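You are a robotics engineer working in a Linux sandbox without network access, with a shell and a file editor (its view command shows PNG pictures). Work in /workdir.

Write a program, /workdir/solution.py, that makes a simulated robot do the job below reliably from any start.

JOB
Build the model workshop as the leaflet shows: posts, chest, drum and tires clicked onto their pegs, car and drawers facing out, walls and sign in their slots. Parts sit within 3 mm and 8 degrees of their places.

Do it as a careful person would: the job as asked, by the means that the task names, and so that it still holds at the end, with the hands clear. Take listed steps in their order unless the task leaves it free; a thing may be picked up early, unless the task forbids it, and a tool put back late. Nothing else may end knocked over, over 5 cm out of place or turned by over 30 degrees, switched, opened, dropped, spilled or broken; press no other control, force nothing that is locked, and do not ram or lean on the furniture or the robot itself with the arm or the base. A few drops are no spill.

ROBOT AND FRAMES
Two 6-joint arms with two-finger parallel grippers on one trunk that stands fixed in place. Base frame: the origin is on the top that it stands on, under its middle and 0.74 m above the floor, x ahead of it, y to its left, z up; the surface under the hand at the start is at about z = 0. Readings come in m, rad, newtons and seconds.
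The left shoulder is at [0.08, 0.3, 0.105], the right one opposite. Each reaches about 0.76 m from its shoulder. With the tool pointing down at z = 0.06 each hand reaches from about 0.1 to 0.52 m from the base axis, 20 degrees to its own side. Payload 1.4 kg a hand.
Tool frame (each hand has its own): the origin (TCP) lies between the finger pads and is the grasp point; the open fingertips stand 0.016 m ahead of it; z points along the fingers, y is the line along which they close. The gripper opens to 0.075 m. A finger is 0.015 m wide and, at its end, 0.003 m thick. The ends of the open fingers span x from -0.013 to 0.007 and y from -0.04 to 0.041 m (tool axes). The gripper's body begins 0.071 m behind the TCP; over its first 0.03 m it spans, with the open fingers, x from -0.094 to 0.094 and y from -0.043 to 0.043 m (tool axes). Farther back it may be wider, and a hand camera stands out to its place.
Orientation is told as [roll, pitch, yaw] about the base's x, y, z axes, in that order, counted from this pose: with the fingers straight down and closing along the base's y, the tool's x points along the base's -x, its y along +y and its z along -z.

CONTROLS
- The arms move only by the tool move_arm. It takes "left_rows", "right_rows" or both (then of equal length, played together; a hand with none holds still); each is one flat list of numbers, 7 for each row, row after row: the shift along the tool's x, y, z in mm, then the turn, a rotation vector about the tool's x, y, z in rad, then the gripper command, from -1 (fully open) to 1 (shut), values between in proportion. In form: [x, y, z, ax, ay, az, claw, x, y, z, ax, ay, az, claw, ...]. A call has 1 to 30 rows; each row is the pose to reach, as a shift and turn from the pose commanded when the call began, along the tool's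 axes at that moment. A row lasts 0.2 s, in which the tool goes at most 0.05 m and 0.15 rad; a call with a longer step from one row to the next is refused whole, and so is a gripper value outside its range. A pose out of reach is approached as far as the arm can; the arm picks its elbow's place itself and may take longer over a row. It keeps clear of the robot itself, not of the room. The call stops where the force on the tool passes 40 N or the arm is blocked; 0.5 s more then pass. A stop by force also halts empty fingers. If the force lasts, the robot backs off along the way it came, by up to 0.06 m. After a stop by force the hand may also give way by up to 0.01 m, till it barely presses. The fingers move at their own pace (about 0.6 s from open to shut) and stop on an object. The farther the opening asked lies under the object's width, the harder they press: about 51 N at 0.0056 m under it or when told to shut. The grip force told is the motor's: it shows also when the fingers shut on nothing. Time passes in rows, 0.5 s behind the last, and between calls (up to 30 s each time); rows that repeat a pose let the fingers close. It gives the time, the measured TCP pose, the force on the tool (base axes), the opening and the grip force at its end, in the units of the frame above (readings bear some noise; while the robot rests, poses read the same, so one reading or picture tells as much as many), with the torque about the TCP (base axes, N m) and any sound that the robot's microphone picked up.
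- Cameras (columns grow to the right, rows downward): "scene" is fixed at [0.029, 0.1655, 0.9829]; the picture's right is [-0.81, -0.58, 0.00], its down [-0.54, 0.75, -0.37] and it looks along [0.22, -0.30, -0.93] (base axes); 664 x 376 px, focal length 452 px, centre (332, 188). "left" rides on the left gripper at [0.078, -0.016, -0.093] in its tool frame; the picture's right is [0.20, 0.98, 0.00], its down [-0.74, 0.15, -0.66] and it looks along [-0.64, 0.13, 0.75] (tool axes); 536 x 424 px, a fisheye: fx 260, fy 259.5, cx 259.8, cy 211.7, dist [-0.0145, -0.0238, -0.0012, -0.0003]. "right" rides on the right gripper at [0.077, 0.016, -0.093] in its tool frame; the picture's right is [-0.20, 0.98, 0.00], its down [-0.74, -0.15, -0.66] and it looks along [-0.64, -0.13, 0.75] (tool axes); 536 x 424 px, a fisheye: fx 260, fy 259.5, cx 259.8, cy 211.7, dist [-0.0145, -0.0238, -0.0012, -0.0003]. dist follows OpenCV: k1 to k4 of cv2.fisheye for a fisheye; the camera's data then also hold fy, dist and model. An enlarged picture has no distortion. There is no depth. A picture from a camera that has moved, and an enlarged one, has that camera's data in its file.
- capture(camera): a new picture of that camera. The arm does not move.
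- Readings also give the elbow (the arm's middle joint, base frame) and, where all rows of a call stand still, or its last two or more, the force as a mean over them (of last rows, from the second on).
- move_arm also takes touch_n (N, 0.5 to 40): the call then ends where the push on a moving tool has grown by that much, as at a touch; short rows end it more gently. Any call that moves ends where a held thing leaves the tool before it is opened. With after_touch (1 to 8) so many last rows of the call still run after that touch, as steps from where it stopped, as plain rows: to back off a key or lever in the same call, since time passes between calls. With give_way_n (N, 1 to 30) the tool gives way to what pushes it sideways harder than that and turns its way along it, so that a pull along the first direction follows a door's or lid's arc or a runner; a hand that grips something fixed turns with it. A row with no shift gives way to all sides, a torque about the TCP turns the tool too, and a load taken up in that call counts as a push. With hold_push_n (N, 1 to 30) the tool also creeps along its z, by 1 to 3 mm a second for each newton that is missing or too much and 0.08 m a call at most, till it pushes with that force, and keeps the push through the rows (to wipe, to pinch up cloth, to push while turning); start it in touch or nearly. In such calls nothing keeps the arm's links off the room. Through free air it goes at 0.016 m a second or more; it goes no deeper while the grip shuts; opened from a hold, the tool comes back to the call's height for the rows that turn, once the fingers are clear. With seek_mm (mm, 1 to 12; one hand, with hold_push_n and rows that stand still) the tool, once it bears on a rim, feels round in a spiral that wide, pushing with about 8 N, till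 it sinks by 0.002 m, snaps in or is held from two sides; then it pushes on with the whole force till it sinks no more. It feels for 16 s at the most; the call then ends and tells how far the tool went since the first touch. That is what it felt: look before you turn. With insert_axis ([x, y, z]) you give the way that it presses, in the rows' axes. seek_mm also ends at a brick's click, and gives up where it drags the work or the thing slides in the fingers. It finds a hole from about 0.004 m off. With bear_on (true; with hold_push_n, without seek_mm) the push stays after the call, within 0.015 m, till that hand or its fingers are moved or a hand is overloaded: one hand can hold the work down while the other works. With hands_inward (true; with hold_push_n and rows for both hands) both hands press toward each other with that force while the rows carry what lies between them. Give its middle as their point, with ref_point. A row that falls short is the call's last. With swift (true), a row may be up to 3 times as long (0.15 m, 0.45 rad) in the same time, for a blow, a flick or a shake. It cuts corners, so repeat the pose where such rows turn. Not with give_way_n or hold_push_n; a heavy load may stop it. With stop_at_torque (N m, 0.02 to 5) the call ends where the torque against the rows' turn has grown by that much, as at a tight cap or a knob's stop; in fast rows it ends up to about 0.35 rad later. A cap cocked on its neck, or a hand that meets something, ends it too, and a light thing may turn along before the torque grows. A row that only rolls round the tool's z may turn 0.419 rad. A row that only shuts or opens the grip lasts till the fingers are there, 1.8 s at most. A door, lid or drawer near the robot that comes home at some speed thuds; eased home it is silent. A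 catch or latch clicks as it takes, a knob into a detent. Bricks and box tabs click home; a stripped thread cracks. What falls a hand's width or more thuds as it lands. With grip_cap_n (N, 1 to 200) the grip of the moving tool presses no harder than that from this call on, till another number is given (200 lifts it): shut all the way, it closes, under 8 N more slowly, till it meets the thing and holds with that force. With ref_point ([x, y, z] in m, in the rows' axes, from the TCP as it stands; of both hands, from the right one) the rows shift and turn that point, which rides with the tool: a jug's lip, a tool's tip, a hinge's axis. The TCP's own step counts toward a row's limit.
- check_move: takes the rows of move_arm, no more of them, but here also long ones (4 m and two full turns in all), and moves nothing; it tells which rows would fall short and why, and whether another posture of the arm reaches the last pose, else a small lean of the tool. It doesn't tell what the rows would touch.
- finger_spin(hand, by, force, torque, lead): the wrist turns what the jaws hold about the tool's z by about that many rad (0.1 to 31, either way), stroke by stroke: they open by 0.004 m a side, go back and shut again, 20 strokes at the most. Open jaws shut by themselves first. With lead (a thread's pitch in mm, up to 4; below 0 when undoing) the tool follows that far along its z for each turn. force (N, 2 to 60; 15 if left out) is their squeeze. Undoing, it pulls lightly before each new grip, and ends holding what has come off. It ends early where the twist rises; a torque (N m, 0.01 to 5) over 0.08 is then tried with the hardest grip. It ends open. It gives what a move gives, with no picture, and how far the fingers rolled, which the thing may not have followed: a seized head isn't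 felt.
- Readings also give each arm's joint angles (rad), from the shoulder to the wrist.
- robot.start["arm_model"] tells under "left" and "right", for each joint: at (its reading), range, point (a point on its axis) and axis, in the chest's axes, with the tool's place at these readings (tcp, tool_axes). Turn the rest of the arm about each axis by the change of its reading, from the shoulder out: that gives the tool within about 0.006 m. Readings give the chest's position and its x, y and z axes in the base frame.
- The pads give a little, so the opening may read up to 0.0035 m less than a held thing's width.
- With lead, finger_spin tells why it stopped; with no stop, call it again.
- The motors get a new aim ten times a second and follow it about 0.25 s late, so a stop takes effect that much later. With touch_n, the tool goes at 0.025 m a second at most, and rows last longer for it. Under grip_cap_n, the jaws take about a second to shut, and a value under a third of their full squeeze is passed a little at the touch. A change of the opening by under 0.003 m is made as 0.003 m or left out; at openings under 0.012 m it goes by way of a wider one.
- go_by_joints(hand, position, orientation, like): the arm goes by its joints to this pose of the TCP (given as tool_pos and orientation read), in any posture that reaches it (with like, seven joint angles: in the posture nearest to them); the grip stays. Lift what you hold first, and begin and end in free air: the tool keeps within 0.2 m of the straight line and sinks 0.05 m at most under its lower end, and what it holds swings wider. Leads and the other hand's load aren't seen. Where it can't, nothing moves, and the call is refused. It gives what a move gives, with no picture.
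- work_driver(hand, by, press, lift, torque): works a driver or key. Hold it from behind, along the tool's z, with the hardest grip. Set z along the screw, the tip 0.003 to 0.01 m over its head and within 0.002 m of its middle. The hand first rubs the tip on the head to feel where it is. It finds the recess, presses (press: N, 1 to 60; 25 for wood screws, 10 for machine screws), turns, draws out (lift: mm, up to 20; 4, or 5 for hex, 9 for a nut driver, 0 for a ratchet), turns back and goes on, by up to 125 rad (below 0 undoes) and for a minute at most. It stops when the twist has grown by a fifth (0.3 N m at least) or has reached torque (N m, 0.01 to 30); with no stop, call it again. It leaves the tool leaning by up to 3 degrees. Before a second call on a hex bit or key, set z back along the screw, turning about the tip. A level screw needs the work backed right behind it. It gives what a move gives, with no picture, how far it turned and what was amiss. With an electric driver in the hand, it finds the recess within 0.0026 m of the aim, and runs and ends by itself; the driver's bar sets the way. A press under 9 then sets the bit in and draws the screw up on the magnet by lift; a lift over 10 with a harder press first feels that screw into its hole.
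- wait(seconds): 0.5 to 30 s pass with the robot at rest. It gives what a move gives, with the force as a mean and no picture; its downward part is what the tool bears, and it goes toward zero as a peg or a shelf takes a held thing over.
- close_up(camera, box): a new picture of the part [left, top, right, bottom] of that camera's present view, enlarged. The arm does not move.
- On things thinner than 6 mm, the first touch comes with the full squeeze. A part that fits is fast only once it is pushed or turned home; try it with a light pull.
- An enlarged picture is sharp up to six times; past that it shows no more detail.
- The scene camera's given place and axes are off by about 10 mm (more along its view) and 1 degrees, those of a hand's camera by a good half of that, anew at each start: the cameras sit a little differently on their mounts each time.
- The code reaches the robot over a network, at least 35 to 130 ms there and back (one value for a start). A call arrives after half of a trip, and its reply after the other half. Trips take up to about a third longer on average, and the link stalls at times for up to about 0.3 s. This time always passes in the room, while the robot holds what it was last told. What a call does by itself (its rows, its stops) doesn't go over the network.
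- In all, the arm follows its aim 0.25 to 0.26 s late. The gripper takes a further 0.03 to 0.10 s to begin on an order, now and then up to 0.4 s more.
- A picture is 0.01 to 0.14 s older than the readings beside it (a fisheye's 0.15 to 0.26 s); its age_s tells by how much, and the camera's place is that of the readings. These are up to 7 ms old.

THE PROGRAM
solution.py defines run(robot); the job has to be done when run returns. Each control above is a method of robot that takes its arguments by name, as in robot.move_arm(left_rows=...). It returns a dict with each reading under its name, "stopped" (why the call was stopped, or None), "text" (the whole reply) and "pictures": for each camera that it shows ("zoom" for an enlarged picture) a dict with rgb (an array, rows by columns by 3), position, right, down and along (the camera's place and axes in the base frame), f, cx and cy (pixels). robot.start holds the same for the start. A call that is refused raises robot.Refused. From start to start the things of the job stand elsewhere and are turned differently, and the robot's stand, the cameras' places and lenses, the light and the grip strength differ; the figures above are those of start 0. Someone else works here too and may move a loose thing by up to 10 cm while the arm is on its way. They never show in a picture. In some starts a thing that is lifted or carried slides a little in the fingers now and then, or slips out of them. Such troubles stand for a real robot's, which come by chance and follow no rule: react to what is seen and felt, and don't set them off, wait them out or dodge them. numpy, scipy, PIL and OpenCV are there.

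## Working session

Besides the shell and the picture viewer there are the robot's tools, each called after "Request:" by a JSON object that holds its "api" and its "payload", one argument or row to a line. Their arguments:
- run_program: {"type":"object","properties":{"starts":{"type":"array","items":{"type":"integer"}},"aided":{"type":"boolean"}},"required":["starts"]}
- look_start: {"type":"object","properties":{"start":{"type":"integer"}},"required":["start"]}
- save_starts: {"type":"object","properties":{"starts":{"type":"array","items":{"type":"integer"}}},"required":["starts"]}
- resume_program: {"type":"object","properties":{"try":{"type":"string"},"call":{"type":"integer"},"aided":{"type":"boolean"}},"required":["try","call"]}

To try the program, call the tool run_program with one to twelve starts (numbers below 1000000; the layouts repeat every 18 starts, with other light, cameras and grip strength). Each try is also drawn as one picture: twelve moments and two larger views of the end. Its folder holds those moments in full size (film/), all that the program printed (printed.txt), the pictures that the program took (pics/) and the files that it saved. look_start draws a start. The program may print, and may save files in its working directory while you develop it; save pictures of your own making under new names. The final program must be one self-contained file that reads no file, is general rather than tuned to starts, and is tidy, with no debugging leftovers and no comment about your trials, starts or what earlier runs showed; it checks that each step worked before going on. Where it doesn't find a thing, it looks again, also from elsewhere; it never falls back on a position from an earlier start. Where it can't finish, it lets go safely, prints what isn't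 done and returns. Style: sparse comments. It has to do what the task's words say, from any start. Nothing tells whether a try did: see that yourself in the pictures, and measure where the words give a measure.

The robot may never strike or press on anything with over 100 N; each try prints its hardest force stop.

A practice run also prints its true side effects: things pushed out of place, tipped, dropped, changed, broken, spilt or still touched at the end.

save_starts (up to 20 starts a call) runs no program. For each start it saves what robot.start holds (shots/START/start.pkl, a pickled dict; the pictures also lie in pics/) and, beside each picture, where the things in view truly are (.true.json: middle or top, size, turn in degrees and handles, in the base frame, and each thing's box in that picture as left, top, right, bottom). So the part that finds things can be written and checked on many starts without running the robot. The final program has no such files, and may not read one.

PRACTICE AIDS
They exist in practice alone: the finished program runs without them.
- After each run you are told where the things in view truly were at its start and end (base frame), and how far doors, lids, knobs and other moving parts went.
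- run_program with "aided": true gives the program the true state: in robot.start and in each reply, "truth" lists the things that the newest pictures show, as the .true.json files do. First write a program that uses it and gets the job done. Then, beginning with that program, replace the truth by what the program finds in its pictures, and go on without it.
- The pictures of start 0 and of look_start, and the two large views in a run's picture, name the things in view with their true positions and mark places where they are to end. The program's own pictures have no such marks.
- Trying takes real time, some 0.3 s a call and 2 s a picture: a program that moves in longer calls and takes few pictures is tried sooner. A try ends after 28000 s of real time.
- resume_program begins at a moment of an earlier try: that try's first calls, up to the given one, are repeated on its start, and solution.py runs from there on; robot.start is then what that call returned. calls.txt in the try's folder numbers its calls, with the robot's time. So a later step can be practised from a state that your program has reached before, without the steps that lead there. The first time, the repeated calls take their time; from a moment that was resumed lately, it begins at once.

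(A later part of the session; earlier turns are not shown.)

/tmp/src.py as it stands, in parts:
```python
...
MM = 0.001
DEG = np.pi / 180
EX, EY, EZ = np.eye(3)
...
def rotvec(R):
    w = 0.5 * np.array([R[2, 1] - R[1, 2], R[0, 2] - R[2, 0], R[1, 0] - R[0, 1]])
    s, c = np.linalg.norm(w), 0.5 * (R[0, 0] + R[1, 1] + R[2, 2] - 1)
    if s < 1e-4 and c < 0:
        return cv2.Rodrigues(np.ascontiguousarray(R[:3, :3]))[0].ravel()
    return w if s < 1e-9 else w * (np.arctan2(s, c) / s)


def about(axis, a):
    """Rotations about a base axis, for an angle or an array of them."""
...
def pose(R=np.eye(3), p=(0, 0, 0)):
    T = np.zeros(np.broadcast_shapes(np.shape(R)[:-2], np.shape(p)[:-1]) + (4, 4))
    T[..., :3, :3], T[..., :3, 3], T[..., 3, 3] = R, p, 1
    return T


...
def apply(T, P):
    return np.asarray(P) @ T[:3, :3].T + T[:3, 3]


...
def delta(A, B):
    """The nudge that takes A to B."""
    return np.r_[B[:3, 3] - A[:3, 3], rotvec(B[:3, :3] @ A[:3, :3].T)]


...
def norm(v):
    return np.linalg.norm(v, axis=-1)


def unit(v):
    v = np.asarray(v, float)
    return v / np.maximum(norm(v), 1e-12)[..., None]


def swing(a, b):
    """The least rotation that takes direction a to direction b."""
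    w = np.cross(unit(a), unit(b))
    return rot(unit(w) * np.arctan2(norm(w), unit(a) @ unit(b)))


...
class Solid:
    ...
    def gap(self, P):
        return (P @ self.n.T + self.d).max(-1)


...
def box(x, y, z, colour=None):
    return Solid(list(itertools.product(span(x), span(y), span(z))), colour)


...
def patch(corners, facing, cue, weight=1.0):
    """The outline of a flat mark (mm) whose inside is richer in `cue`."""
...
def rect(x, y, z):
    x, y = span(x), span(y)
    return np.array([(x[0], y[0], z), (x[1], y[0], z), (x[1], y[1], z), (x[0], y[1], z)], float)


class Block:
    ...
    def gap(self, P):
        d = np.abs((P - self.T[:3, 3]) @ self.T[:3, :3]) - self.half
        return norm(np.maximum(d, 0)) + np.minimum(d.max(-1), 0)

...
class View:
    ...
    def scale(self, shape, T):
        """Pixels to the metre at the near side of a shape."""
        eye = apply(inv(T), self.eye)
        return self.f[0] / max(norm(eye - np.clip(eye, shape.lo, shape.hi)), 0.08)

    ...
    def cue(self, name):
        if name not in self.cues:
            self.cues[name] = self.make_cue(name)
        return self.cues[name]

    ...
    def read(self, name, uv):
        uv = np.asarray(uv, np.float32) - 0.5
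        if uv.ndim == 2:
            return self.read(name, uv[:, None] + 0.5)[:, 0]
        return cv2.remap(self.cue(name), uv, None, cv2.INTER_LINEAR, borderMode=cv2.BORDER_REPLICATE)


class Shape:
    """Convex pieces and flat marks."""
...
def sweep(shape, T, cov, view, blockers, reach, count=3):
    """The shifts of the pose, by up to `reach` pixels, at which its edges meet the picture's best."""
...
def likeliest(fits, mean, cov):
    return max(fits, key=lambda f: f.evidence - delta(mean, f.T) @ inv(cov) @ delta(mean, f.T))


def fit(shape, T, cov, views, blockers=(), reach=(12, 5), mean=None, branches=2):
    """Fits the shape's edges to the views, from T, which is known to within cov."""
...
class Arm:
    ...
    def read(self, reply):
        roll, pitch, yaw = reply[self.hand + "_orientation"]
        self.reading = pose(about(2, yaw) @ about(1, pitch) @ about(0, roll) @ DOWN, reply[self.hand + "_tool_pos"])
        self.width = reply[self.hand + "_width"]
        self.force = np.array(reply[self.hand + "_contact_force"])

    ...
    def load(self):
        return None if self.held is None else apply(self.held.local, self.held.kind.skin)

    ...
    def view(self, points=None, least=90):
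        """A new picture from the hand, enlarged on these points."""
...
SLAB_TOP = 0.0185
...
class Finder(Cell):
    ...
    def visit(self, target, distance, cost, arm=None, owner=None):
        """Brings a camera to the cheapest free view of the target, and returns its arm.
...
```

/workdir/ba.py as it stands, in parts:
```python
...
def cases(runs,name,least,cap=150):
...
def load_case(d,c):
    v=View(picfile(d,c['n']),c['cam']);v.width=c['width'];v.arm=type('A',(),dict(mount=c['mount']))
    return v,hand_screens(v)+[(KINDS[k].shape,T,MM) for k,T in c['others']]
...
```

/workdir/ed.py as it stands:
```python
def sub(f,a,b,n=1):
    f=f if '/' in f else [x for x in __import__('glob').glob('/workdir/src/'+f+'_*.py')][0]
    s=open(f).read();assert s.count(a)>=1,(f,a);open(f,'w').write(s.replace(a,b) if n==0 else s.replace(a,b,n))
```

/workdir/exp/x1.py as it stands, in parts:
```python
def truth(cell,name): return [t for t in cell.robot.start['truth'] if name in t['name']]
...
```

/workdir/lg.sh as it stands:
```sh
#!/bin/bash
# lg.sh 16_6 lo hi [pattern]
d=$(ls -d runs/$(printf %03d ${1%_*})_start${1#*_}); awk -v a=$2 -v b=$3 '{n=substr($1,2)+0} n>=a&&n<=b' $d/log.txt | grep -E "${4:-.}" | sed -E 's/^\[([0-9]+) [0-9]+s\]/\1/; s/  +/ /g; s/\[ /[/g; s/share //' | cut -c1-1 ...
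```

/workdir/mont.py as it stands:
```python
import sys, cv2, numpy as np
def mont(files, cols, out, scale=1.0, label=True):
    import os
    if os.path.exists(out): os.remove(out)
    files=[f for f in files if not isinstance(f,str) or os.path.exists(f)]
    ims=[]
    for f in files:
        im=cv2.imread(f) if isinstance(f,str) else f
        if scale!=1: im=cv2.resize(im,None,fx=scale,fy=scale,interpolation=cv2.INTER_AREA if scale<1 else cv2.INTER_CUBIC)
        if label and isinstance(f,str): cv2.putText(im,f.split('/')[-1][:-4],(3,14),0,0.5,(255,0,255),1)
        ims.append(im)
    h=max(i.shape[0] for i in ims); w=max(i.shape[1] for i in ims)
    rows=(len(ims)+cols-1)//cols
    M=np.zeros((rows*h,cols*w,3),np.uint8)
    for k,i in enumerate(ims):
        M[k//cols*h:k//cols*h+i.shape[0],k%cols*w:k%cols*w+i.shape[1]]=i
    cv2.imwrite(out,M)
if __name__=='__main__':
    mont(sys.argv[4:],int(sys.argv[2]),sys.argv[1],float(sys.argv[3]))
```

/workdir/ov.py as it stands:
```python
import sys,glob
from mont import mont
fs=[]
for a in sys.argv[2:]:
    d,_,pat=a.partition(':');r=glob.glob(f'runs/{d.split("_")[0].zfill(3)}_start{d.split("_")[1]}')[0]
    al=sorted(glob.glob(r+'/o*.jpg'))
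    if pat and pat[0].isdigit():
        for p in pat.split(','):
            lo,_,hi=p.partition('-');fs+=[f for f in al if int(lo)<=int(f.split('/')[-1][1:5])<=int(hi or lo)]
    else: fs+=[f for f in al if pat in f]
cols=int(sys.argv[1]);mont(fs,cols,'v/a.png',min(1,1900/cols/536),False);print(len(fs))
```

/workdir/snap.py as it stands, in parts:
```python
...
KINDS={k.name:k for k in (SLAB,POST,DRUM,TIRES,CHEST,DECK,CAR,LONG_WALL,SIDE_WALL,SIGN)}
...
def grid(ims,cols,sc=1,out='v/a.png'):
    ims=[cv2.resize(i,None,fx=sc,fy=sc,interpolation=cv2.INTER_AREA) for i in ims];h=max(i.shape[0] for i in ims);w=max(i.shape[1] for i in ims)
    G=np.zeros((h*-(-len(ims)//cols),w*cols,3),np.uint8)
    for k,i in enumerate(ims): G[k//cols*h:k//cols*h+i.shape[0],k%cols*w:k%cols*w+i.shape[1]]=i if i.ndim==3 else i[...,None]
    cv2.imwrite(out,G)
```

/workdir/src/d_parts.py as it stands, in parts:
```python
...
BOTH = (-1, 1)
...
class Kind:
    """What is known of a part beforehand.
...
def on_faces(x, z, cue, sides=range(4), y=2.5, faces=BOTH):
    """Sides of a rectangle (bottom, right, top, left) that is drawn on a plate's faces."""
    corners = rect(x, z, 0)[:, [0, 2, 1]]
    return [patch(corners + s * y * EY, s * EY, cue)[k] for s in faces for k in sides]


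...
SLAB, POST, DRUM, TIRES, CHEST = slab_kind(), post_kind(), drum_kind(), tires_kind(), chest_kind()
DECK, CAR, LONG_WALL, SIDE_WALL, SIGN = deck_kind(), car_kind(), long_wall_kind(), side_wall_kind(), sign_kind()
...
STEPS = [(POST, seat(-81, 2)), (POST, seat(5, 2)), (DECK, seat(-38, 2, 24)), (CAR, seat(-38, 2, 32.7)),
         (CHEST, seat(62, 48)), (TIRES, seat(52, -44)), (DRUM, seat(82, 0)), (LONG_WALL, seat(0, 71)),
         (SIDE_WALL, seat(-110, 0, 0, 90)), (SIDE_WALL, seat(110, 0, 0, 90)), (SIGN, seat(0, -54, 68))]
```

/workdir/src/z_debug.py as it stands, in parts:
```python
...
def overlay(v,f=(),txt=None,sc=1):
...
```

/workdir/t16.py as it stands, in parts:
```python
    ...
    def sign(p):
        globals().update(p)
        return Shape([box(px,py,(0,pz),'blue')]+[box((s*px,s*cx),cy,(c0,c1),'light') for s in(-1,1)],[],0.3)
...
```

View /workdir/v/a.png

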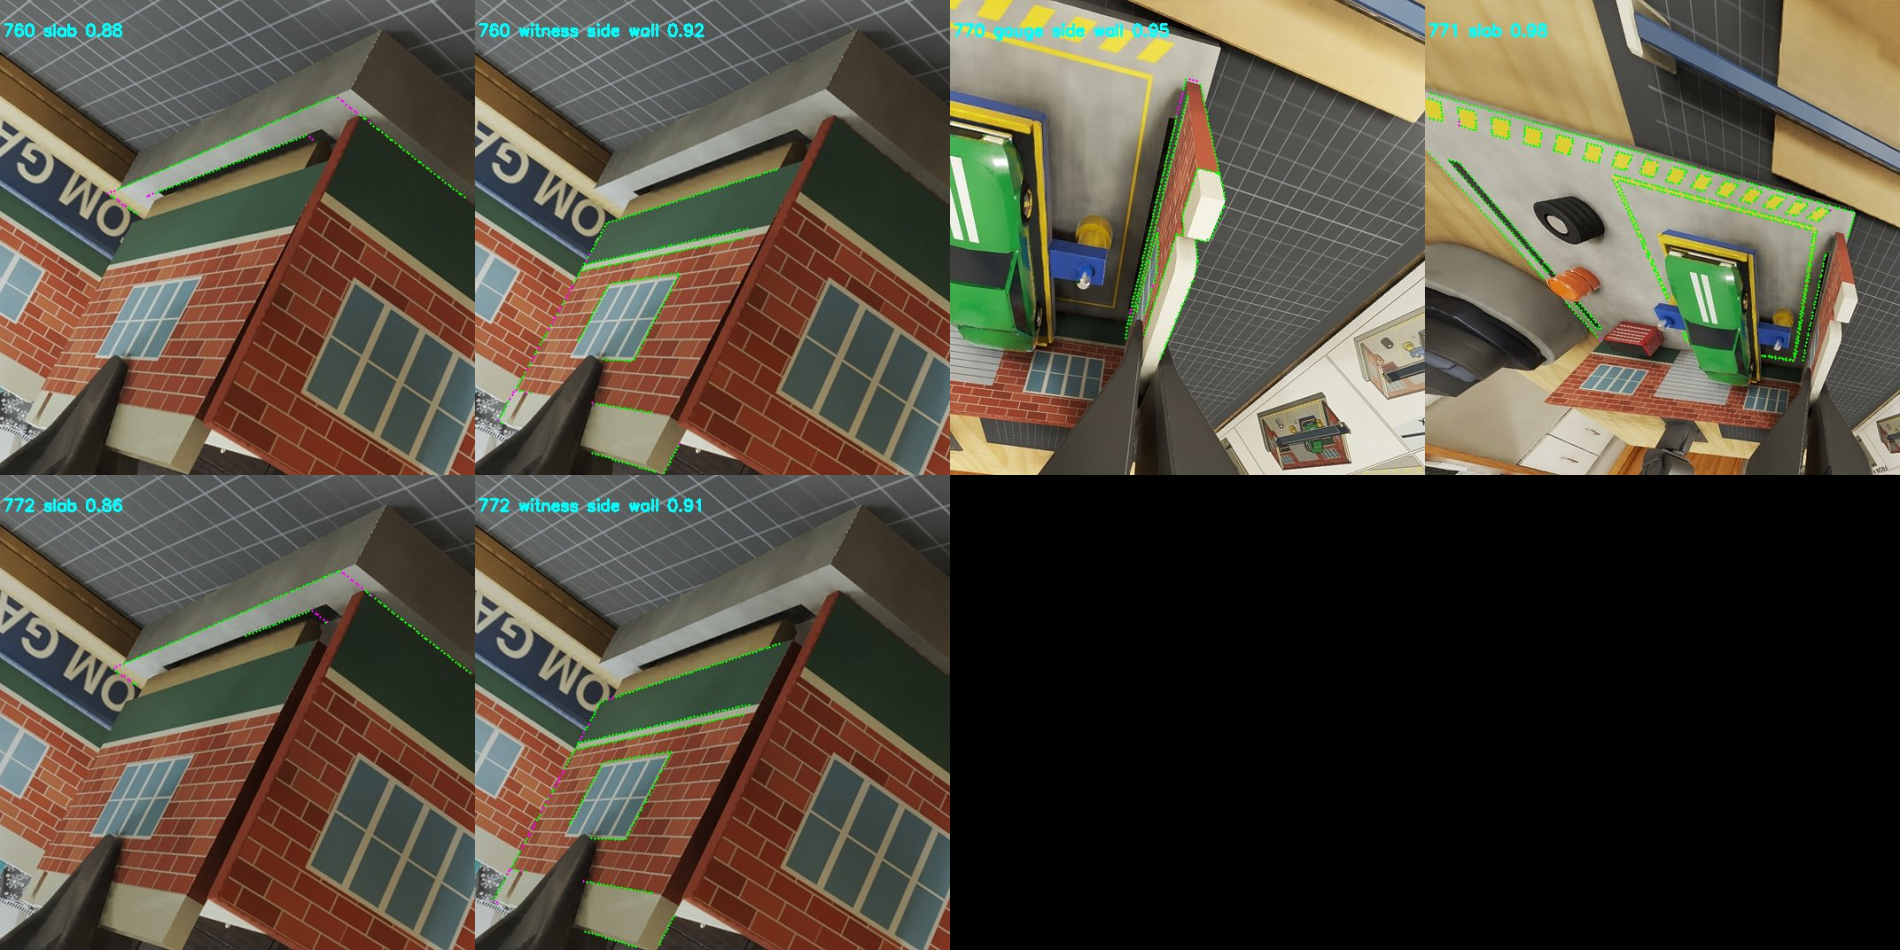

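```bash
cd /workdir && python3 - <<'E'
from ed import sub
sub('d',' + patch(rect(120, 80, 0), EZ, "any")','')
sub('d','Shape([box(120, 80, (-17, 0))], marks)','Shape([box(120, 80, (-16.5, 0), "any")], marks, 0.8)')
E
sed -n 30,60p ba.py; ./py ba.py 016 slab | head -40
```

```text
            for P,share in((A[e],1-t),(B[e],t)):
                if kind.order==0:
                    E['r',round(norm(P[:2])/MM,2),round(P[2]/MM,2)][i]+=share*(G[i,:2]@unit(P[:2]))*MM;E['z',round(norm(P[:2])/MM,2),round(P[2]/MM,2)][i]+=share*G[i,2]*MM;continue
                for ax in range(3):
                    sym=kind is not SLAB and (ax==0 and kind is not SIDE_WALL or ax==1 and kind not in(CAR,CHEST));val=abs(P[ax]) if sym else P[ax]
                    key=('xyz'[ax],round(val/MM,2))+((round(abs(P[0])/MM,1),round(P[1]/MM,1),round(P[2]/MM,1)) if kind is CAR else ())
                    if kind is SLAB and ax==0 and -0.079<P[1]<-0.07: key=('stripe',round(P[1]/MM),round((P[0]/MM+104.8+1e-3)%13.97,1))
                    if kind is SLAB and ax==2: key=('z',cue[e])
                    E[key][i]+=share*G[i,ax]*MM*(np.sign(P[ax]) if sym else 1)
        ids=[keys.setdefault(x,len(keys)) for x in E];M=np.array(list(E.values())).T
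        Hp=J.T@(J*W[:,None])+inv(spread(3,1.5));X=J.T@(M*W[:,None])
        rows.append((ids,M.T@(M*W[:,None])-X.T@inv(Hp)@X,M.T@(W*goal)-X.T@inv(Hp)@J.T@(W*goal)))
    n=len(keys);H=np.zeros((n,n));g=np.zeros(n)
    for ids,h,gg in rows: H[np.ix_(ids,ids)]+=h/10;g[ids]+=gg/10
    prior=np.array([0.02 if (k[0],abs(k[1]) if k[1] not in('any','dark','paint') else k[1]) in(('x',120),('z','any')) and kind is SLAB else 0.5 for k in keys])
    C=inv(H+np.diag(prior**-2.));x=C@g
    print(name,len(rows),np.percentile(shares,[10,50]).round(2),' '.join(f"{k[0]}{','.join(map(str,k[2:] if kind is CAR else k[1:]))}:{x[i]:+.2f}" for k,i in sorted(keys.items(),key=lambda a:str(a[0])) if abs(x[i])>(0.25 if kind is CAR else 0.06) and C[i,i]<0.16),flush=True)
slab 150 [0.84 0.95] stripe-71,13.9:-0.14 stripe-71,6.7:-0.23 stripe-78,0.0:-0.10 x-96.4:-0.07 x23.2:-0.08 y-68.1:+0.10 y-80.0:-0.06 y57.7:-0.12 y80.0:+0.07 zdark:-0.09
```

```bash
cd /workdir && sed -i "s/if kind is SLAB and ax==2: key=('z',cue\[e\])/if kind is SLAB and ax==2: key=('z',cue[e] if P[2]>-0.001 else 'dark' and -16.5)\n                    if kind is SLAB and ax<2 and P[2]<-0.001: key=('low'+key[0],key[1])/" ba.py && ./py ba.py 016 slab | head -40
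cat > w2.py <<'E'
from ba import *
import re
def pairs(runs,names=('long wall','side wall')):
    out=[]
    for d in sorted(glob.glob(f'runs/{runs}*')):
        C=collections.defaultdict(dict);r=f'{int(d[5:8])}_{d.split("start")[1]}'
        for c in pickle.load(open(d+'/cases.pkl','rb')): C[c['n']][c['kind']]=c
        grasp=0;L=open(d+'/log.txt').read()
        starts=[int(x) for x in re.findall(r'\[(\d+) \d+s\] ==== ',L)]
        for n in sorted(C):
            for name in names:
                if list(C[n])==[name] and list(C.get(n+1,{}))==['slab'] and C[n][name]['width']<0.008:
                    g,s=C[n][name],C[n+1]['slab'];kind=KINDS[name]
                    mid=apply(g['found'],kind.shape.centre);ts=[t for k in (0,1,-1) for t in truth(r,n+k,{'long wall':'long','side wall':'notched','sign':'sign'}[name])]
                    t=min(ts,key=lambda t:norm(t['centre']-mid)) if ts else None
                    X=inv(s['found'])@g['found']
                    seat=min([se@f for k,se in STEPS if k is kind for f in kind.turns],key=lambda se:norm(delta(se,X)*[1,1,1,.05,.05,.05]))
                    out.append(dict(d=d,r=r,n=n,kind=kind,g=g,s=s,t=t,seat=seat,tool=g['cam']@inv(g['mount']),grasp=(r,sum(k<n for k in starts)),seated=bool(t and t['centre'][2]<0.0565)))
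    return out
def feet(x,X):
    off=inv(x['seat'])@X;return (apply(off,x['kind'].feet)-x['kind'].feet)/MM,rotvec(off)/DEG
def flat(L):
    Lp=pose(swing(L[:3,1],EY*np.sign(L[1,1])))@L;Lp[1,3]=0;return Lp
def refit(kind,T,cov,view,screens,mm,mean):
    pixels=MM*view.scale(kind.shape,T);reach=[r for r in (3*pixels,1.2*pixels) if r>9]+[8,4]
    starts=[T]+sweep(kind.shape,T,cov,view,screens,2.5*mm*pixels)
    return likeliest([fit(kind.shape,s,cov,[view],screens,reach,mean) for s in starts],mean,cov)
def reslab(x):
    v,scr=load_case(x['d'],x['s']);c=x['s'];return refit(SLAB,c['T'],c['cov'],v,scr,6,c['mean'])
if __name__=='__main__':
  X=pairs('016')
  for x in X: f=reslab(x);x['S']=f.T;x['share']=f.share
  pickle.dump([(x['S'],x['share']) for x in X],open('/tmp/S.pkl','wb'))
  for x in X:
    if not x['seated']: continue
    o=[];sg=np.sign(apply(inv(x['g']['found']),x['g']['cam'][:3,3])[1])
    for S,T in ((x['S'],x['tool']@flat(inv(x['tool'])@x['g']['found'])),(x['s']['found'],x['g']['found']),(x['S'],x['g']['found'])):
        f,r=feet(x,inv(S)@T);o.append(f'x{f[0,0]:5.1f} y{sg*f[0,1]:5.1f}{sg*f[1,1]:5.1f} z{f[0,2]:5.1f}{f[1,2]:5.1f} r{sg*r[0]:5.1f}')
    print(x['r'],x['n'],x['kind'].name[:1],round(x['t']['centre'][2]*1000),'pad',o[0][7:18],'|',o[1][:18],'|',o[2],f"{x['s']['share']:.2f} {x['share']:.2f}")
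E
./py w2.py
```

```text
slab 150 [0.84 0.95] lowx-120.0:+0.16 lowx120.0:-0.09 lowy80.0:-0.15 stripe-71,13.9:-0.14 stripe-71,6.7:-0.22 stripe-78,0.0:-0.09 x23.2:-0.07 y-68.1:+0.10 y-80.0:-0.08 y55.9:+0.06 y57.7:-0.09 y80.0:+0.11 zdark:-0.07 z-16.5:+0.10
16_0 582 l 53 pad y -0.5  0.2 | x -0.9 y  0.2  0.2 | x -1.0 y  0.2  0.2 z -0.2 -1.3 r  0.4 0.96 0.95
16_0 621 s 53 pad y -0.0  0.0 | x  2.4 y -1.1 -0.3 | x  2.0 y -1.5 -0.8 z  0.5  1.6 r -0.5 0.88 0.89
16_0 721 s 53 pad y  0.8 -0.2 | x -0.2 y -0.1 -0.9 | x -1.3 y  0.9  0.3 z  0.3 -3.6 r  0.0 0.86 0.84
16_1 570 l 53 pad y  0.4 -0.4 | x -0.7 y  0.1 -0.2 | x -0.7 y  0.4  0.1 z  2.8 -0.5 r  0.2 0.91 0.90
16_1 581 l 54 pad y -0.4 -0.0 | x -0.6 y -0.5  0.2 | x -0.6 y -0.1  0.5 z  1.4  1.9 r  0.2 0.91 0.89
16_1 632 l 53 pad y -0.0  0.1 | x -1.4 y -0.5  0.1 | x -1.4 y -0.2  0.4 z  1.5  0.4 r  0.4 0.91 0.91
16_1 926 s 54 pad y -0.3  0.2 | x -1.1 y  0.4  0.5 | x -1.1 y  0.3  0.5 z  0.6 -1.7 r  0.0 0.99 0.95
16_1 953 s 55 pad y -0.2  0.2 | x  0.1 y -0.2 -0.3 | x -0.2 y  0.3  0.3 z  0.0 -1.5 r  0.1 0.94 0.90
16_2 666 l 53 pad y -0.7  0.4 | x -0.8 y -0.6 -0.1 | x -0.9 y -0.3  0.2 z  1.2  0.5 r -0.1 0.87 0.86
16_2 704 s 54 pad y -0.0  0.4 | x -1.7 y  0.1  0.4 | x -1.7 y  0.1  0.4 z  1.2 -2.3 r  0.1 0.99 0.99
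16_2 709 s 55 pad y  0.1  0.4 | x -0.9 y  0.2  0.4 | x -1.0 y  0.2  0.4 z  0.1 -0.5 r  0.0 0.99 0.98
16_2 746 s 56 pad y  0.5  0.1 | x -0.3 y  0.3  0.1 | x -0.6 y  0.5  0.3 z  1.2 -1.2 r  0.5 0.94 0.90
16_6 699 l 53 pad y  0.3  0.1 | x -1.1 y -1.4 -2.3 | x -1.1 y -1.4 -2.3 z  0.9 -1.5 r -1.1 0.78 0.81
16_6 704 l 54 pad y  0.6  0.2 | x  1.4 y -2.1 -2.0 | x  1.5 y -2.0 -2.0 z -1.3  4.1 r -0.7 0.78 0.81
16_6 709 l 53 pad y  1.1  0.7 | x  1.2 y -2.2 -1.9 | x  1.3 y -1.8 -1.9 z -0.9  1.4 r -0.7 0.75 0.88
16_6 1016 l 55 pad y -0.8  0.2 | x  0.5 y -0.6 -0.5 | x  0.7 y  0.1 -0.2 z  4.9  3.1 r  0.5 0.81 0.83
16_6 1070 s 53 pad y -0.2 -0.4 | x  2.5 y -1.3 -1.0 | x  2.5 y -1.3 -1.1 z  0.2  2.1 r -0.9 0.98 0.97
16_6 1110 s 53 pad y  0.1  0.2 | x  0.6 y -0.8 -0.5 | x  0.5 y -0.8 -0.5 z -0.2 -0.4 r -0.1 0.92 0.93
16_7 732 l 54 pad y  1.0  0.2 | x -0.1 y  0.5  0.5 | x -0.2 y  0.5  0.5 z  0.3 -0.4 r  0.6 0.98 0.98
16_7 799 s 53 pad y -0.3 -0.2 | x  1.3 y -1.2 -0.6 | x  1.3 y -0.2  0.6 z -0.3  0.9 r -0.4 0.84 0.77
16_7 804 s 54 pad y  0.2 -0.4 | x  0.7 y -0.9 -0.8 | x  0.6 y  0.1  0.4 z  0.1  0.7 r -0.4 0.85 0.76
16_7 955 s 54 pad y  1.0  0.0 | x -3.3 y  0.8  0.2 | x  0.8 y  1.0  0.5 z  1.8  0.2 r -0.0 0.58 0.67
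16_7 961 s 53 pad y  0.6  0.3 | x -3.0 y  0.3  0.5 | x  0.8 y  0.6  0.8 z  0.0  0.1 r  0.4 0.59 0.67
16_7 967 s 56 pad y  0.3  0.2 | x -2.9 y  0.1  0.5 | x  1.0 y  0.3  0.8 z  2.7  2.7 r -0.1 0.59 0.67
16_7 1019 s 56 pad y  0.7 -0.2 | x -3.6 y  0.6  0.2 | x  0.4 y  0.8  0.4 z  2.9  0.8 r  0.0 0.59 0.67
16_7 1072 s 53 pad y  0.9  0.0 | x -1.1 y  1.2  0.6 | x  2.3 y  1.2  0.6 z  1.3  0.1 r  0.6 0.88 0.67
16_9 648 l 56 pad y  0.6  0.5 | x -0.4 y  1.2  0.8 | x -0.4 y  1.0  0.8 z  1.1  3.0 r  0.8 0.97 0.98
16_9 654 l 54 pad y  1.0  0.6 | x -1.2 y  0.9  0.7 | x -1.1 y  0.7  0.7 z  1.2 -1.9 r  0.6 0.97 0.98
16_9 659 l 55 pad y  1.1  0.8 | x -1.3 y  1.1  0.8 | x -1.2 y  0.9  0.8 z  2.9 -0.7 r  0.8 0.97 0.98
16_9 710 l 55 pad y  0.3  0.6 | x -0.3 y  0.7  0.8 | x -0.2 y  0.5  0.8 z  0.1  2.0 r  1.1 0.96 0.97
16_9 716 l 55 pad y  1.0  0.6 | x -0.3 y  1.1  0.8 | x -0.2 y  0.9  0.8 z  1.1  0.2 r  0.4 0.96 0.97
16_9 721 l 55 pad y  1.2  0.6 | x -0.9 y  1.1  0.8 | x -0.8 y  0.9  0.8 z  2.2  0.1 r  0.8 0.96 0.97
16_9 778 l 56 pad y  0.5  0.6 | x  0.1 y  0.4  0.9 | x  0.1 y  0.2  0.9 z -1.1  3.3 r  1.0 0.95 0.96
16_9 784 l 54 pad y  1.0  0.6 | x -0.1 y  0.9  0.7 | x -0.1 y  0.7  0.7 z  0.5 -0.6 r  0.4 0.95 0.96
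16_9 790 l 54 pad y  1.2  0.7 | x -0.6 y  0.8  0.7 | x -0.6 y  0.7  0.7 z  1.0 -0.5 r  0.5 0.94 0.95
16_9 856 l 53 pad y  0.6 -0.2 | x -0.9 y  0.3  0.3 | x -0.8 y  0.2  0.3 z  0.4 -0.1 r  0.6 0.94 0.95
16_9 910 s 53 pad y  0.4  0.5 | x  1.1 y -1.1 -1.0 | x  1.0 y -1.1 -1.1 z  0.7  1.9 r -1.2 0.91 0.92
16_9 914 s 53 pad y  0.6  0.8 | x  1.2 y -0.9 -0.6 | x  1.1 y -1.0 -0.6 z  1.9  3.3 r -0.3 0.94 0.93
16_9 919 s 53 pad y  1.5  1.4 | x  1.2 y -0.4 -0.5 | x  1.2 y -0.4 -0.5 z  1.7  3.7 r -0.2 0.95 0.95
16_9 946 s 54 pad y  0.9  1.5 | x  0.1 y  0.9  1.0 | x  0.1 y  0.9  1.0 z  0.1 -0.4 r  0.4 0.95 0.95
16_9 987 s 56 pad y  0.5  0.2 | x  0.3 y -0.0 -0.3 | x -0.1 y  0.7  0.5 z  1.9  0.7 r  0.3 0.91 0.91
```

```bash
cd /workdir && cat > /tmp/a.py <<'E'
from w2 import *
X=pairs('016',('long wall','side wall','sign'));G=collections.defaultdict(list)
for x in X:
    if not x['seated']: G[x['grasp']].append(x)
for k,xs in G.items():
    rows=[]
    for x in xs:
        L=inv(x['tool'])@x['g']['found'];kind=x['kind'];sg=np.sign(x['g']['mount'][1,3]);top=kind.shape.hi[2];w=kind.feet[1,0]*np.sign(L[0,0]);lo=kind.feet[0,2]
        P=apply(L,[(w,0,top),(-w,0,top),(w,0,lo),(-w,0,lo)]);T=inv(L)
        rows.append(np.r_[sg*P[:,1]/MM,T[[0,2],3]/MM,np.arctan2(T[0,2],-T[2,2])/DEG])
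    rows=np.array(rows);print(k[0],kind.name[:4],'RL'[int(sg<0)],len(xs),np.median(rows,0).round(1),'sd',rows.std(0).round(1))
E
./py /tmp/a.py | sed -E 's/ +/ /g'
```

```text
16_0 long L 6 [ -0.8 0.1 0.2 1.1 1.3 93.2 -27.9] sd [ 1.2 2.1 2.5 0.9 2.2 4.1 10.5]
16_0 side L 3 [-0.3 0. 0.5 0.8 -0. 70.5 5.4] sd [0. 0.1 0.1 0.1 0. 0.1 0.1]
16_0 side L 10 [ -0.1 0.6 0.1 0.8 -19.8 72.2 35.3] sd [0.1 0.1 0.2 0.2 0.3 0.3 1. ]
16_0 sign L 7 [ -1.1 0.4 -0.6 0.9 0.9 32.7 -10.8] sd [0.2 0.4 0.1 0.3 0.4 0.5 0.7]
16_1 long L 13 [-0.4 -0.3 0.7 0.8 0.2 71.3 -5.7] sd [0.1 0.3 0.1 0.3 0.2 0.7 0.3]
16_1 side L 33 [-0.2 -0.5 0.6 0.3 -0.4 72. 13.2] sd [0.1 0.1 0.2 0.2 0.2 1.2 5.2]
16_1 side L 3 [-0.1 -0.4 0.6 0.3 -0.5 69. 22. ] sd [0.1 0.2 0.1 0. 0.1 0.3 0.2]
16_1 side L 3 [-0.1 -0.4 0.3 0. -0.5 72. 12. ] sd [0. 0. 0.1 0.2 0. 0. 0.1]
16_1 sign L 4 [-1. -0.1 -0.3 0.6 -0.2 29.4 -4.4] sd [0.2 0.3 0.2 0.3 0.8 0.1 0.4]
16_2 long L 6 [ -1. 0.1 -0.1 0.9 -0.4 71.4 -11.2] sd [0.1 0.3 0.7 1. 0.5 1.1 0.8]
16_2 side L 3 [-0.5 -0.7 0.1 -0. -0.5 72.4 23.9] sd [0.1 0.1 0. 0. 0.1 0.2 0. ]
16_2 side L 4 [-0.7 -0.3 0.1 0.3 0.6 72.2 7.3] sd [0.1 0.1 0.1 0.2 0.1 0.5 0.2]
16_2 sign L 4 [-1.2 0.1 -0.8 0.6 -2.7 30. -4.2] sd [0.2 0.1 0.1 0.2 0.3 0.7 0.3]
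16_6 long L 39 [ 3.2 3.4 -0.1 0. -1. 78.6 -25.5] sd [2.2 1.3 2.9 2. 2.6 3.2 5.3]
16_6 long L 11 [ -0.1 0.4 -0.1 0.4 -0.2 72.7 -31. ] sd [0.9 0.8 0.9 0.7 1.4 3. 0.7]
16_6 side L 4 [-0.1 0. -0.3 -0.1 -0.1 71.2 12.5] sd [0.1 0.2 0.8 0.8 0.1 0.9 0.9]
16_6 side L 4 [-0.1 0.2 -0.8 -0.5 -0. 71.8 -0.3] sd [0. 0. 0.1 0.1 0. 0.1 0. ]
16_6 sign L 4 [-0.9 -0.3 -0.4 0.2 -1. 30.7 1.8] sd [0.1 0.2 0. 0.2 0.2 0.4 0.4]
16_7 long L 10 [-0.2 -0.7 0.6 0.2 -1.3 70.3 0.6] sd [0. 0.2 0.1 0.2 0.1 0.2 0.1]
16_7 side L 4 [ -0.1 -0.4 0.9 0.6 -16.8 74.5 -1.6] sd [0.1 0.1 0. 0.1 0.1 0.3 0.2]
16_7 side L 24 [ -0. -0.6 0.6 0.1 18.4 73.9 -17.9] sd [0.2 0.4 0.1 0.3 1.6 0.8 0.9]
16_7 sign L 6 [ -1.2 -0.4 -0.6 0.2 3.6 31.1 -12.2] sd [0.2 0.2 0.2 0.2 1.3 0.4 0.3]
16_9 long L 28 [ -0.8 -0.7 0.4 0.4 -0.2 70.8 -13.1] sd [0.2 0.2 0.1 0.2 0.1 0.3 1.5]
16_9 long L 6 [ -0.6 -0.8 0.4 0.2 0.1 69.8 -17.4] sd [0.1 0.2 0.1 0.3 0. 0.3 0.1]
16_9 side L 10 [-0.5 -0.7 0.2 -0. 0.2 74. 0.7] sd [0.3 0.4 0.8 0.7 0.2 1.4 0.8]
16_9 side L 3 [-0.5 -0.2 0.3 0.6 -0.3 71.6 23.1] sd [0.1 0. 0.1 0.2 0.1 0.2 0. ]
```

```bash
cd /workdir && ./lg.sh 16_9 0 443 'chest' | head -20; ./py ov.py 6 16_9:chest
```

```text
128 spots chest [[0.393, -0.171, 0.014], [0.433, -0.1, 0.014]]
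130 none chest 0.00 n 0 [0.393 -0.171 0.014]
132 none chest 0.00 n 0 [0.433 -0.1 0.014]
149 spots chest [[0.391, -0.147, 0.014]]
151 none chest 0.00 n 0 [0.391 -0.147 0.014]
168 spots chest [[0.393, -0.16, 0.014], [0.262, -0.494, 0.014]]
170 none chest 0.00 n 0 [0.262 -0.494 0.014]
188 spots chest [[0.394, -0.154, 0.014]]
190 none chest 0.00 n 0 [0.394 -0.154 0.014]
443 ==== stuck chest
5
```

View /workdir/v/a.png

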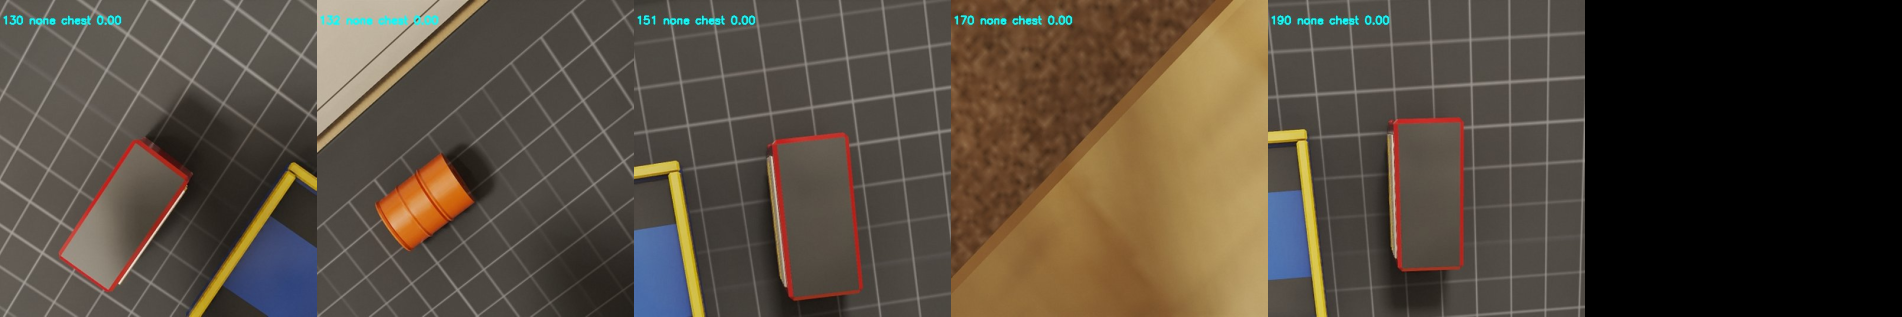

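```bash
cd /workdir && python3 - <<'E'
from ed import sub
sub('a','''def rect(x, y, z):''','''def lacking(marks):
    """The same marks, with their inside poorer in the cue."""
    return [(a, b, -away, *rest) for a, b, away, *rest in marks]


def rect(x, y, z):''')
sub('d','patch(rect(16, 7.2, 28), EZ, "dark")','lacking(patch(rect(16, 7.2, 28), EZ, "red"))')
sub('d','''        marks += patch([(s * 17.2, -17, 18.9), (s * 17.2, 33.6, 18.9), (s * 14.9, 18.7, 27.3), (s * 14.9, -3.8, 27.3)],
                       unit(s * EX + 0.3 * EZ), "dark")''','''        window = [(s * 17.2, -17, 18.9), (s * 17.2, 33.6, 18.9), (s * 14.9, 18.7, 27.3), (s * 14.9, -3.8, 27.3)]
        marks += lacking(patch(window, unit(s * EX + 0.3 * EZ), "green"))''')
sub('d','''marks += patch([a, b, d, c], unit(np.sign(low[1]) * EY + 1.3 * EZ), "dark")''','''marks += lacking(patch([a, b, d, c], unit(np.sign(low[1]) * EY + 1.3 * EZ), "green"))''')
sub('d','(8.7, 11.5), "yellow"','(8.7, 11), "yellow"')
sub('e','''        screens = [b for b in blocks if b.owner != "unknown" and b.gap(target) > 2 * MM
                   and (owner is None or b.owner is not owner)]''','''        screens = [b for b in blocks if b.gap(target) > 2 * MM
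                   and not (b.owner and (b.owner in ("unknown", owner) or b.owner.astray))]''')
sub('i','''            arm = self.visit(spot, (0.18, 0.25), lambda d: -2 * d[:, 2], arm)''','''            steepness = 0.85 if kind is CHEST else 1
            arm = self.visit(spot, (0.18, 0.25), lambda d: 2 * np.abs(d[:, 2] - steepness), arm)''')
E
cat > w3.py <<'E'
from w2 import *
# w3.py 016 kind : refit the recorded cases with the present model
name=sys.argv[2];kind=KINDS[name];ims=[]
for d,c in sorted(cases(sys.argv[1],name,0.2,int(sys.argv[3])),key=lambda x:(x[0],x[1]['n'])):
    v,scr=load_case(d,c);f=refit(kind,c['T'],c['cov'],v,scr,c['mm'],c['T'] if c['mean'] is None else c['mean'])
    ims.append((f.share,c['share'],overlay(v,f,f"{d[14:]} {c['n']} {c['share']:.2f}>{f.share:.2f}")))
print(np.percentile([i[1] for i in ims],[5,25,50]).round(2),np.percentile([i[0] for i in ims],[5,25,50]).round(2))
ims.sort(key=lambda i:i[0]);grid([i[2] for i in ims[:8]],4,0.85)
E
./py w3.py 016 chest 60
```

```text
[0.49 0.6  0.67] [0.45 0.6  0.65]
```

View /workdir/v/a.png

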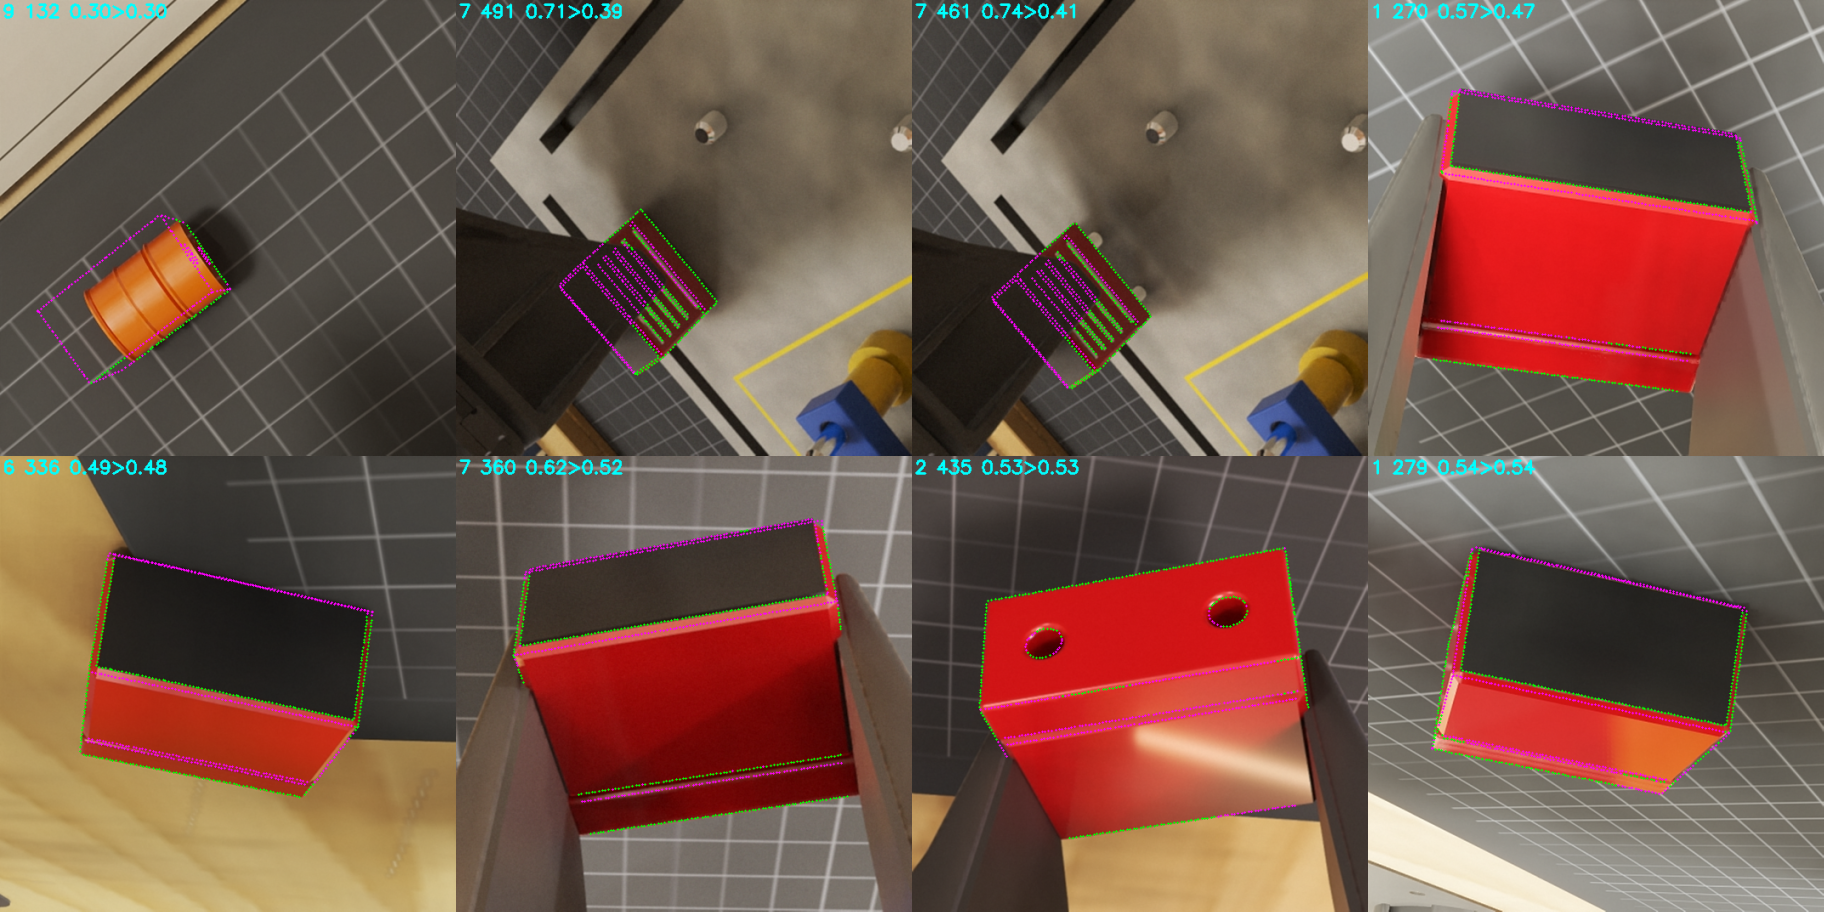

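```bash
cd /workdir && python3 - <<'E'
from ed import sub
sub('d',' + lacking(patch(rect(16, 7.2, 28), EZ, "red"))',' + lacking(patch(rect(16.1, 7.3, 27.4), EZ, "red", 0.5))')
sub('d','''    marks += on_faces(16, (5.3, 6.5), "dark", (0, 2), 7.7)
''','''    marks += on_faces(16, (5.3, 6.5), "any", (0, 2), 7.7, weight=0.4)
''')
sub('d','''[(*m[:5], 0.4) for m in on_faces(14, z, "red", (0, 2), 8.3, [-1])]''','''on_faces(14, z, "red", (0, 2), 8.3, [-1], 0.4)''')
sub('d','''box(14, (-8.3, 0), (6.4, 25.6))]''','''box(16, 7.2, (27.3, 28), "any"), box(14, (-8.3, 0), (6.4, 25.6))]''')
sub('d','Kind("chest", Shape(solids, marks),','Kind("chest", Shape(solids, marks, 0),')
sub('d','y=2.5, faces=BOTH):','y=2.5, faces=BOTH, weight=1.0):')
sub('d','s * EY, cue)[k]','s * EY, cue, weight)[k]')
E
./py w3.py 016 chest 60; ./py ba.py 016 chest;  ./py w3.py 016 car 50
```

```text
[0.49 0.6  0.67] [0.58 0.73 0.77]
chest 51 [0.63 0.75] x11.89:-0.08 x7.95:-0.07 y-7.3:+0.11 y-8.3:+0.06 y7.3:-0.11 z11.9:-0.15 z16.4:-0.16 z17.6:-0.06 z20.4:-0.07 z21.6:-0.13 z27.3:+0.14 z27.4:+0.14 z28.0:+0.12 z5.3:+0.06 z7.6:+0.13
[0.52 0.57 0.63] [0.46 0.57 0.66]
```

View /workdir/v/a.png

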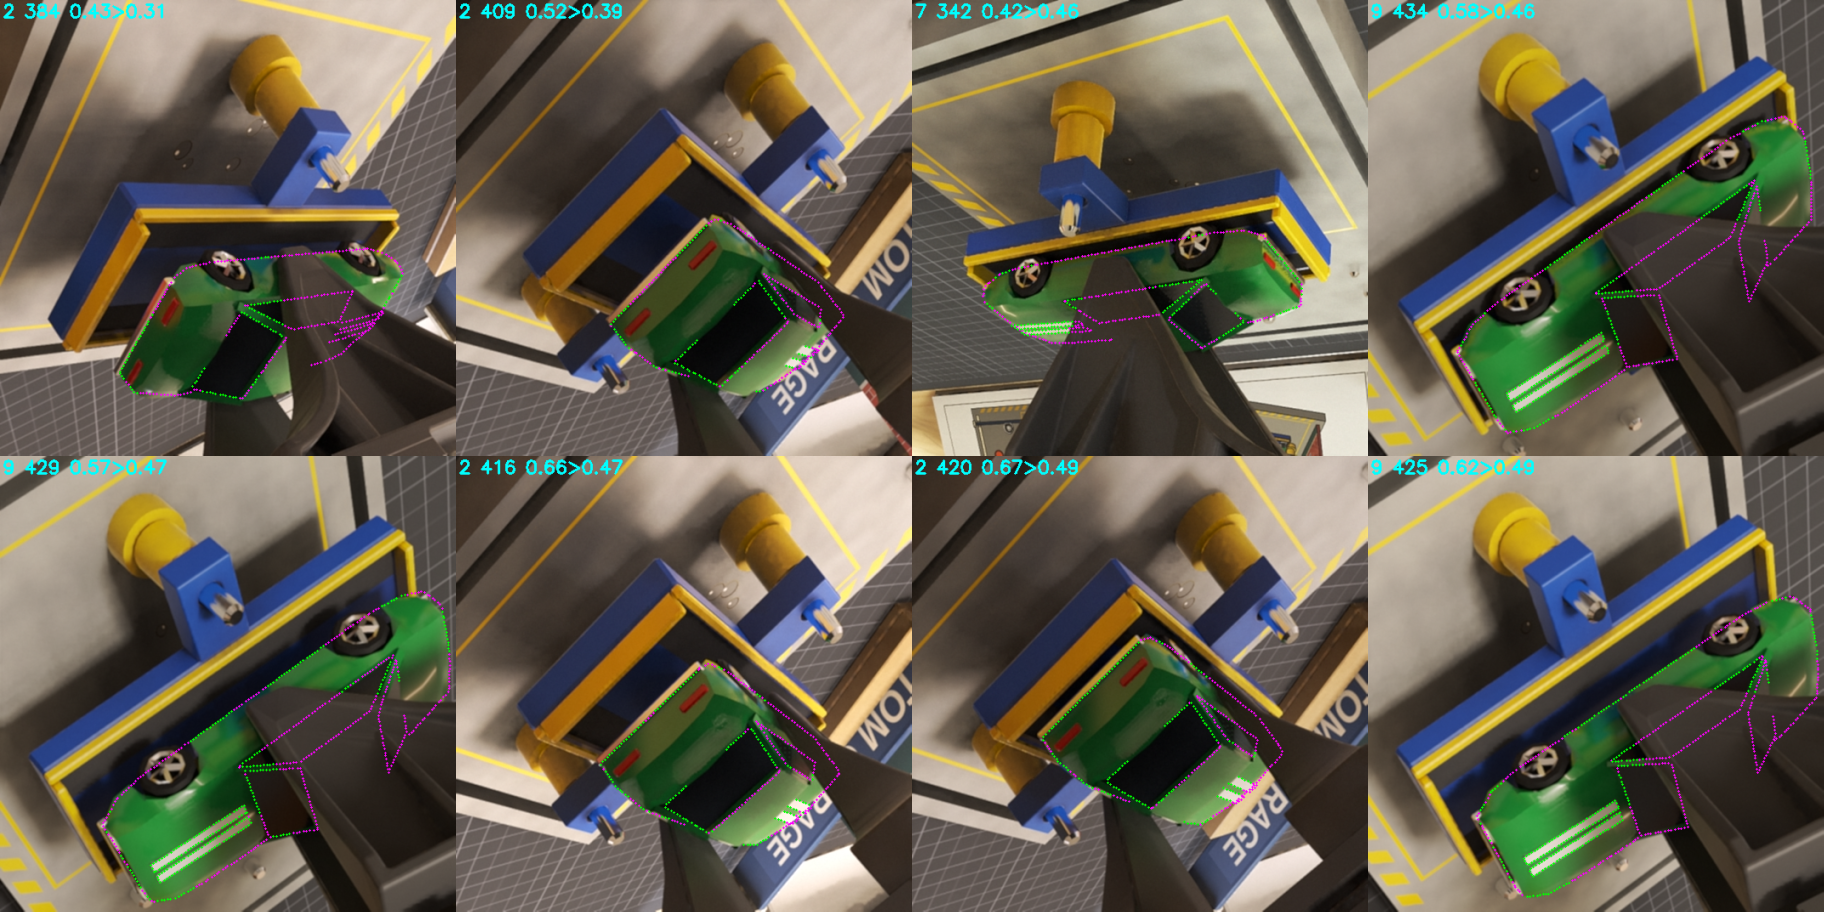

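```bash
cd /workdir && cat > /tmp/a.py <<'E'
from w2 import *
ims=[]
for d in sorted(glob.glob('runs/016*')):
    C=collections.defaultdict(dict);r=f'16_{d.split("start")[1]}'
    for c in pickle.load(open(d+'/cases.pkl','rb')): C[c['n']][c['kind']]=c
    ns=[n for n in sorted(C) if list(C[n])==['car'] and list(C.get(n+1,{}))==['slab'] and C[n]['car']['width']<0.041]
    for n in ns[:1]+ns[2:3]+ns[-1:]:
        c=C[n]['car'];v,scr=load_case(d,c);f=refit(CAR,c['T'],c['cov'],v,scr,c['mm'],c['mean']);S=C[n+1]['slab']['found'];t=[t for t in truth(r,n,'car') if 'card' not in t['name']][0];s=truth(r,n+1,'slab')[0]
        tr=about(2,-s['yaw']*DEG)@(np.array(t['centre'])-[*s['centre'][:2],SLAB_TOP])
        print(r,n,*[f'{(apply(inv(S)@T,[0,0,0.0145])-tr).round(4)*1000} {(rotvec(inv(S)@T)/DEG).round(1)}' for T in (c['found'],f.T)],t['tilt'],round(c['share'],2),round(f.share,2))
    ims.append(overlay(v,f))
grid(ims,3,1)
E
./py /tmp/a.py | sed -E 's/ +/ /g'; ./py ba.py 016 car
```

```text
car 41 [0.5  0.64] x14.3,-4.7,28.3:-0.35 x17.2,33.6,18.9:-0.28 x17.2,52.5,7.8:-0.27 y17.2,-17.0,18.9:+0.38 y14.9,-3.8,27.3:+0.48 y14.9,18.7,27.3:-0.55 y17.2,33.6,18.9:-0.29 y19.2,36.5,17.7:+0.80 y17.2,52.5,15.2:-0.30 z4.0,-52.5,15.0:+0.31 z17.2,52.5,15.2:+0.40 z19.2,-37.5,17.0:-0.30 z19.2,36.5,17.7:-0.25 z14.9,-3.8,27.3:+0.51 z14.3,-4.7,28.3:-0.26 z18.2,-45.5,5.5:-0.50 z18.2,46.5,5.5:-0.33 z16.8,-52.5,8.5:-0.35Traceback (most recent call last):
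  File "/tmp/a.py", line 8, in <module>
    c=C[n]['car'];v,scr=load_case(d,c);f=refit(CAR,c['T'],c['cov'],v,scr,c['mm'],c['mean']);S=C[n+1]['slab']['found'];t=[t for t in truth(r,n,'car') if 'card' not in t['name']][0];s=truth(r,n+1,'slab')[0]
                                                                                                                        ~~~~~~~~~~~~~~~~~~~~~~~~~~~~~~~~~~~~~~~~~~~~~~~~~~~~~~~~^^^
IndexError: list index out of range
```

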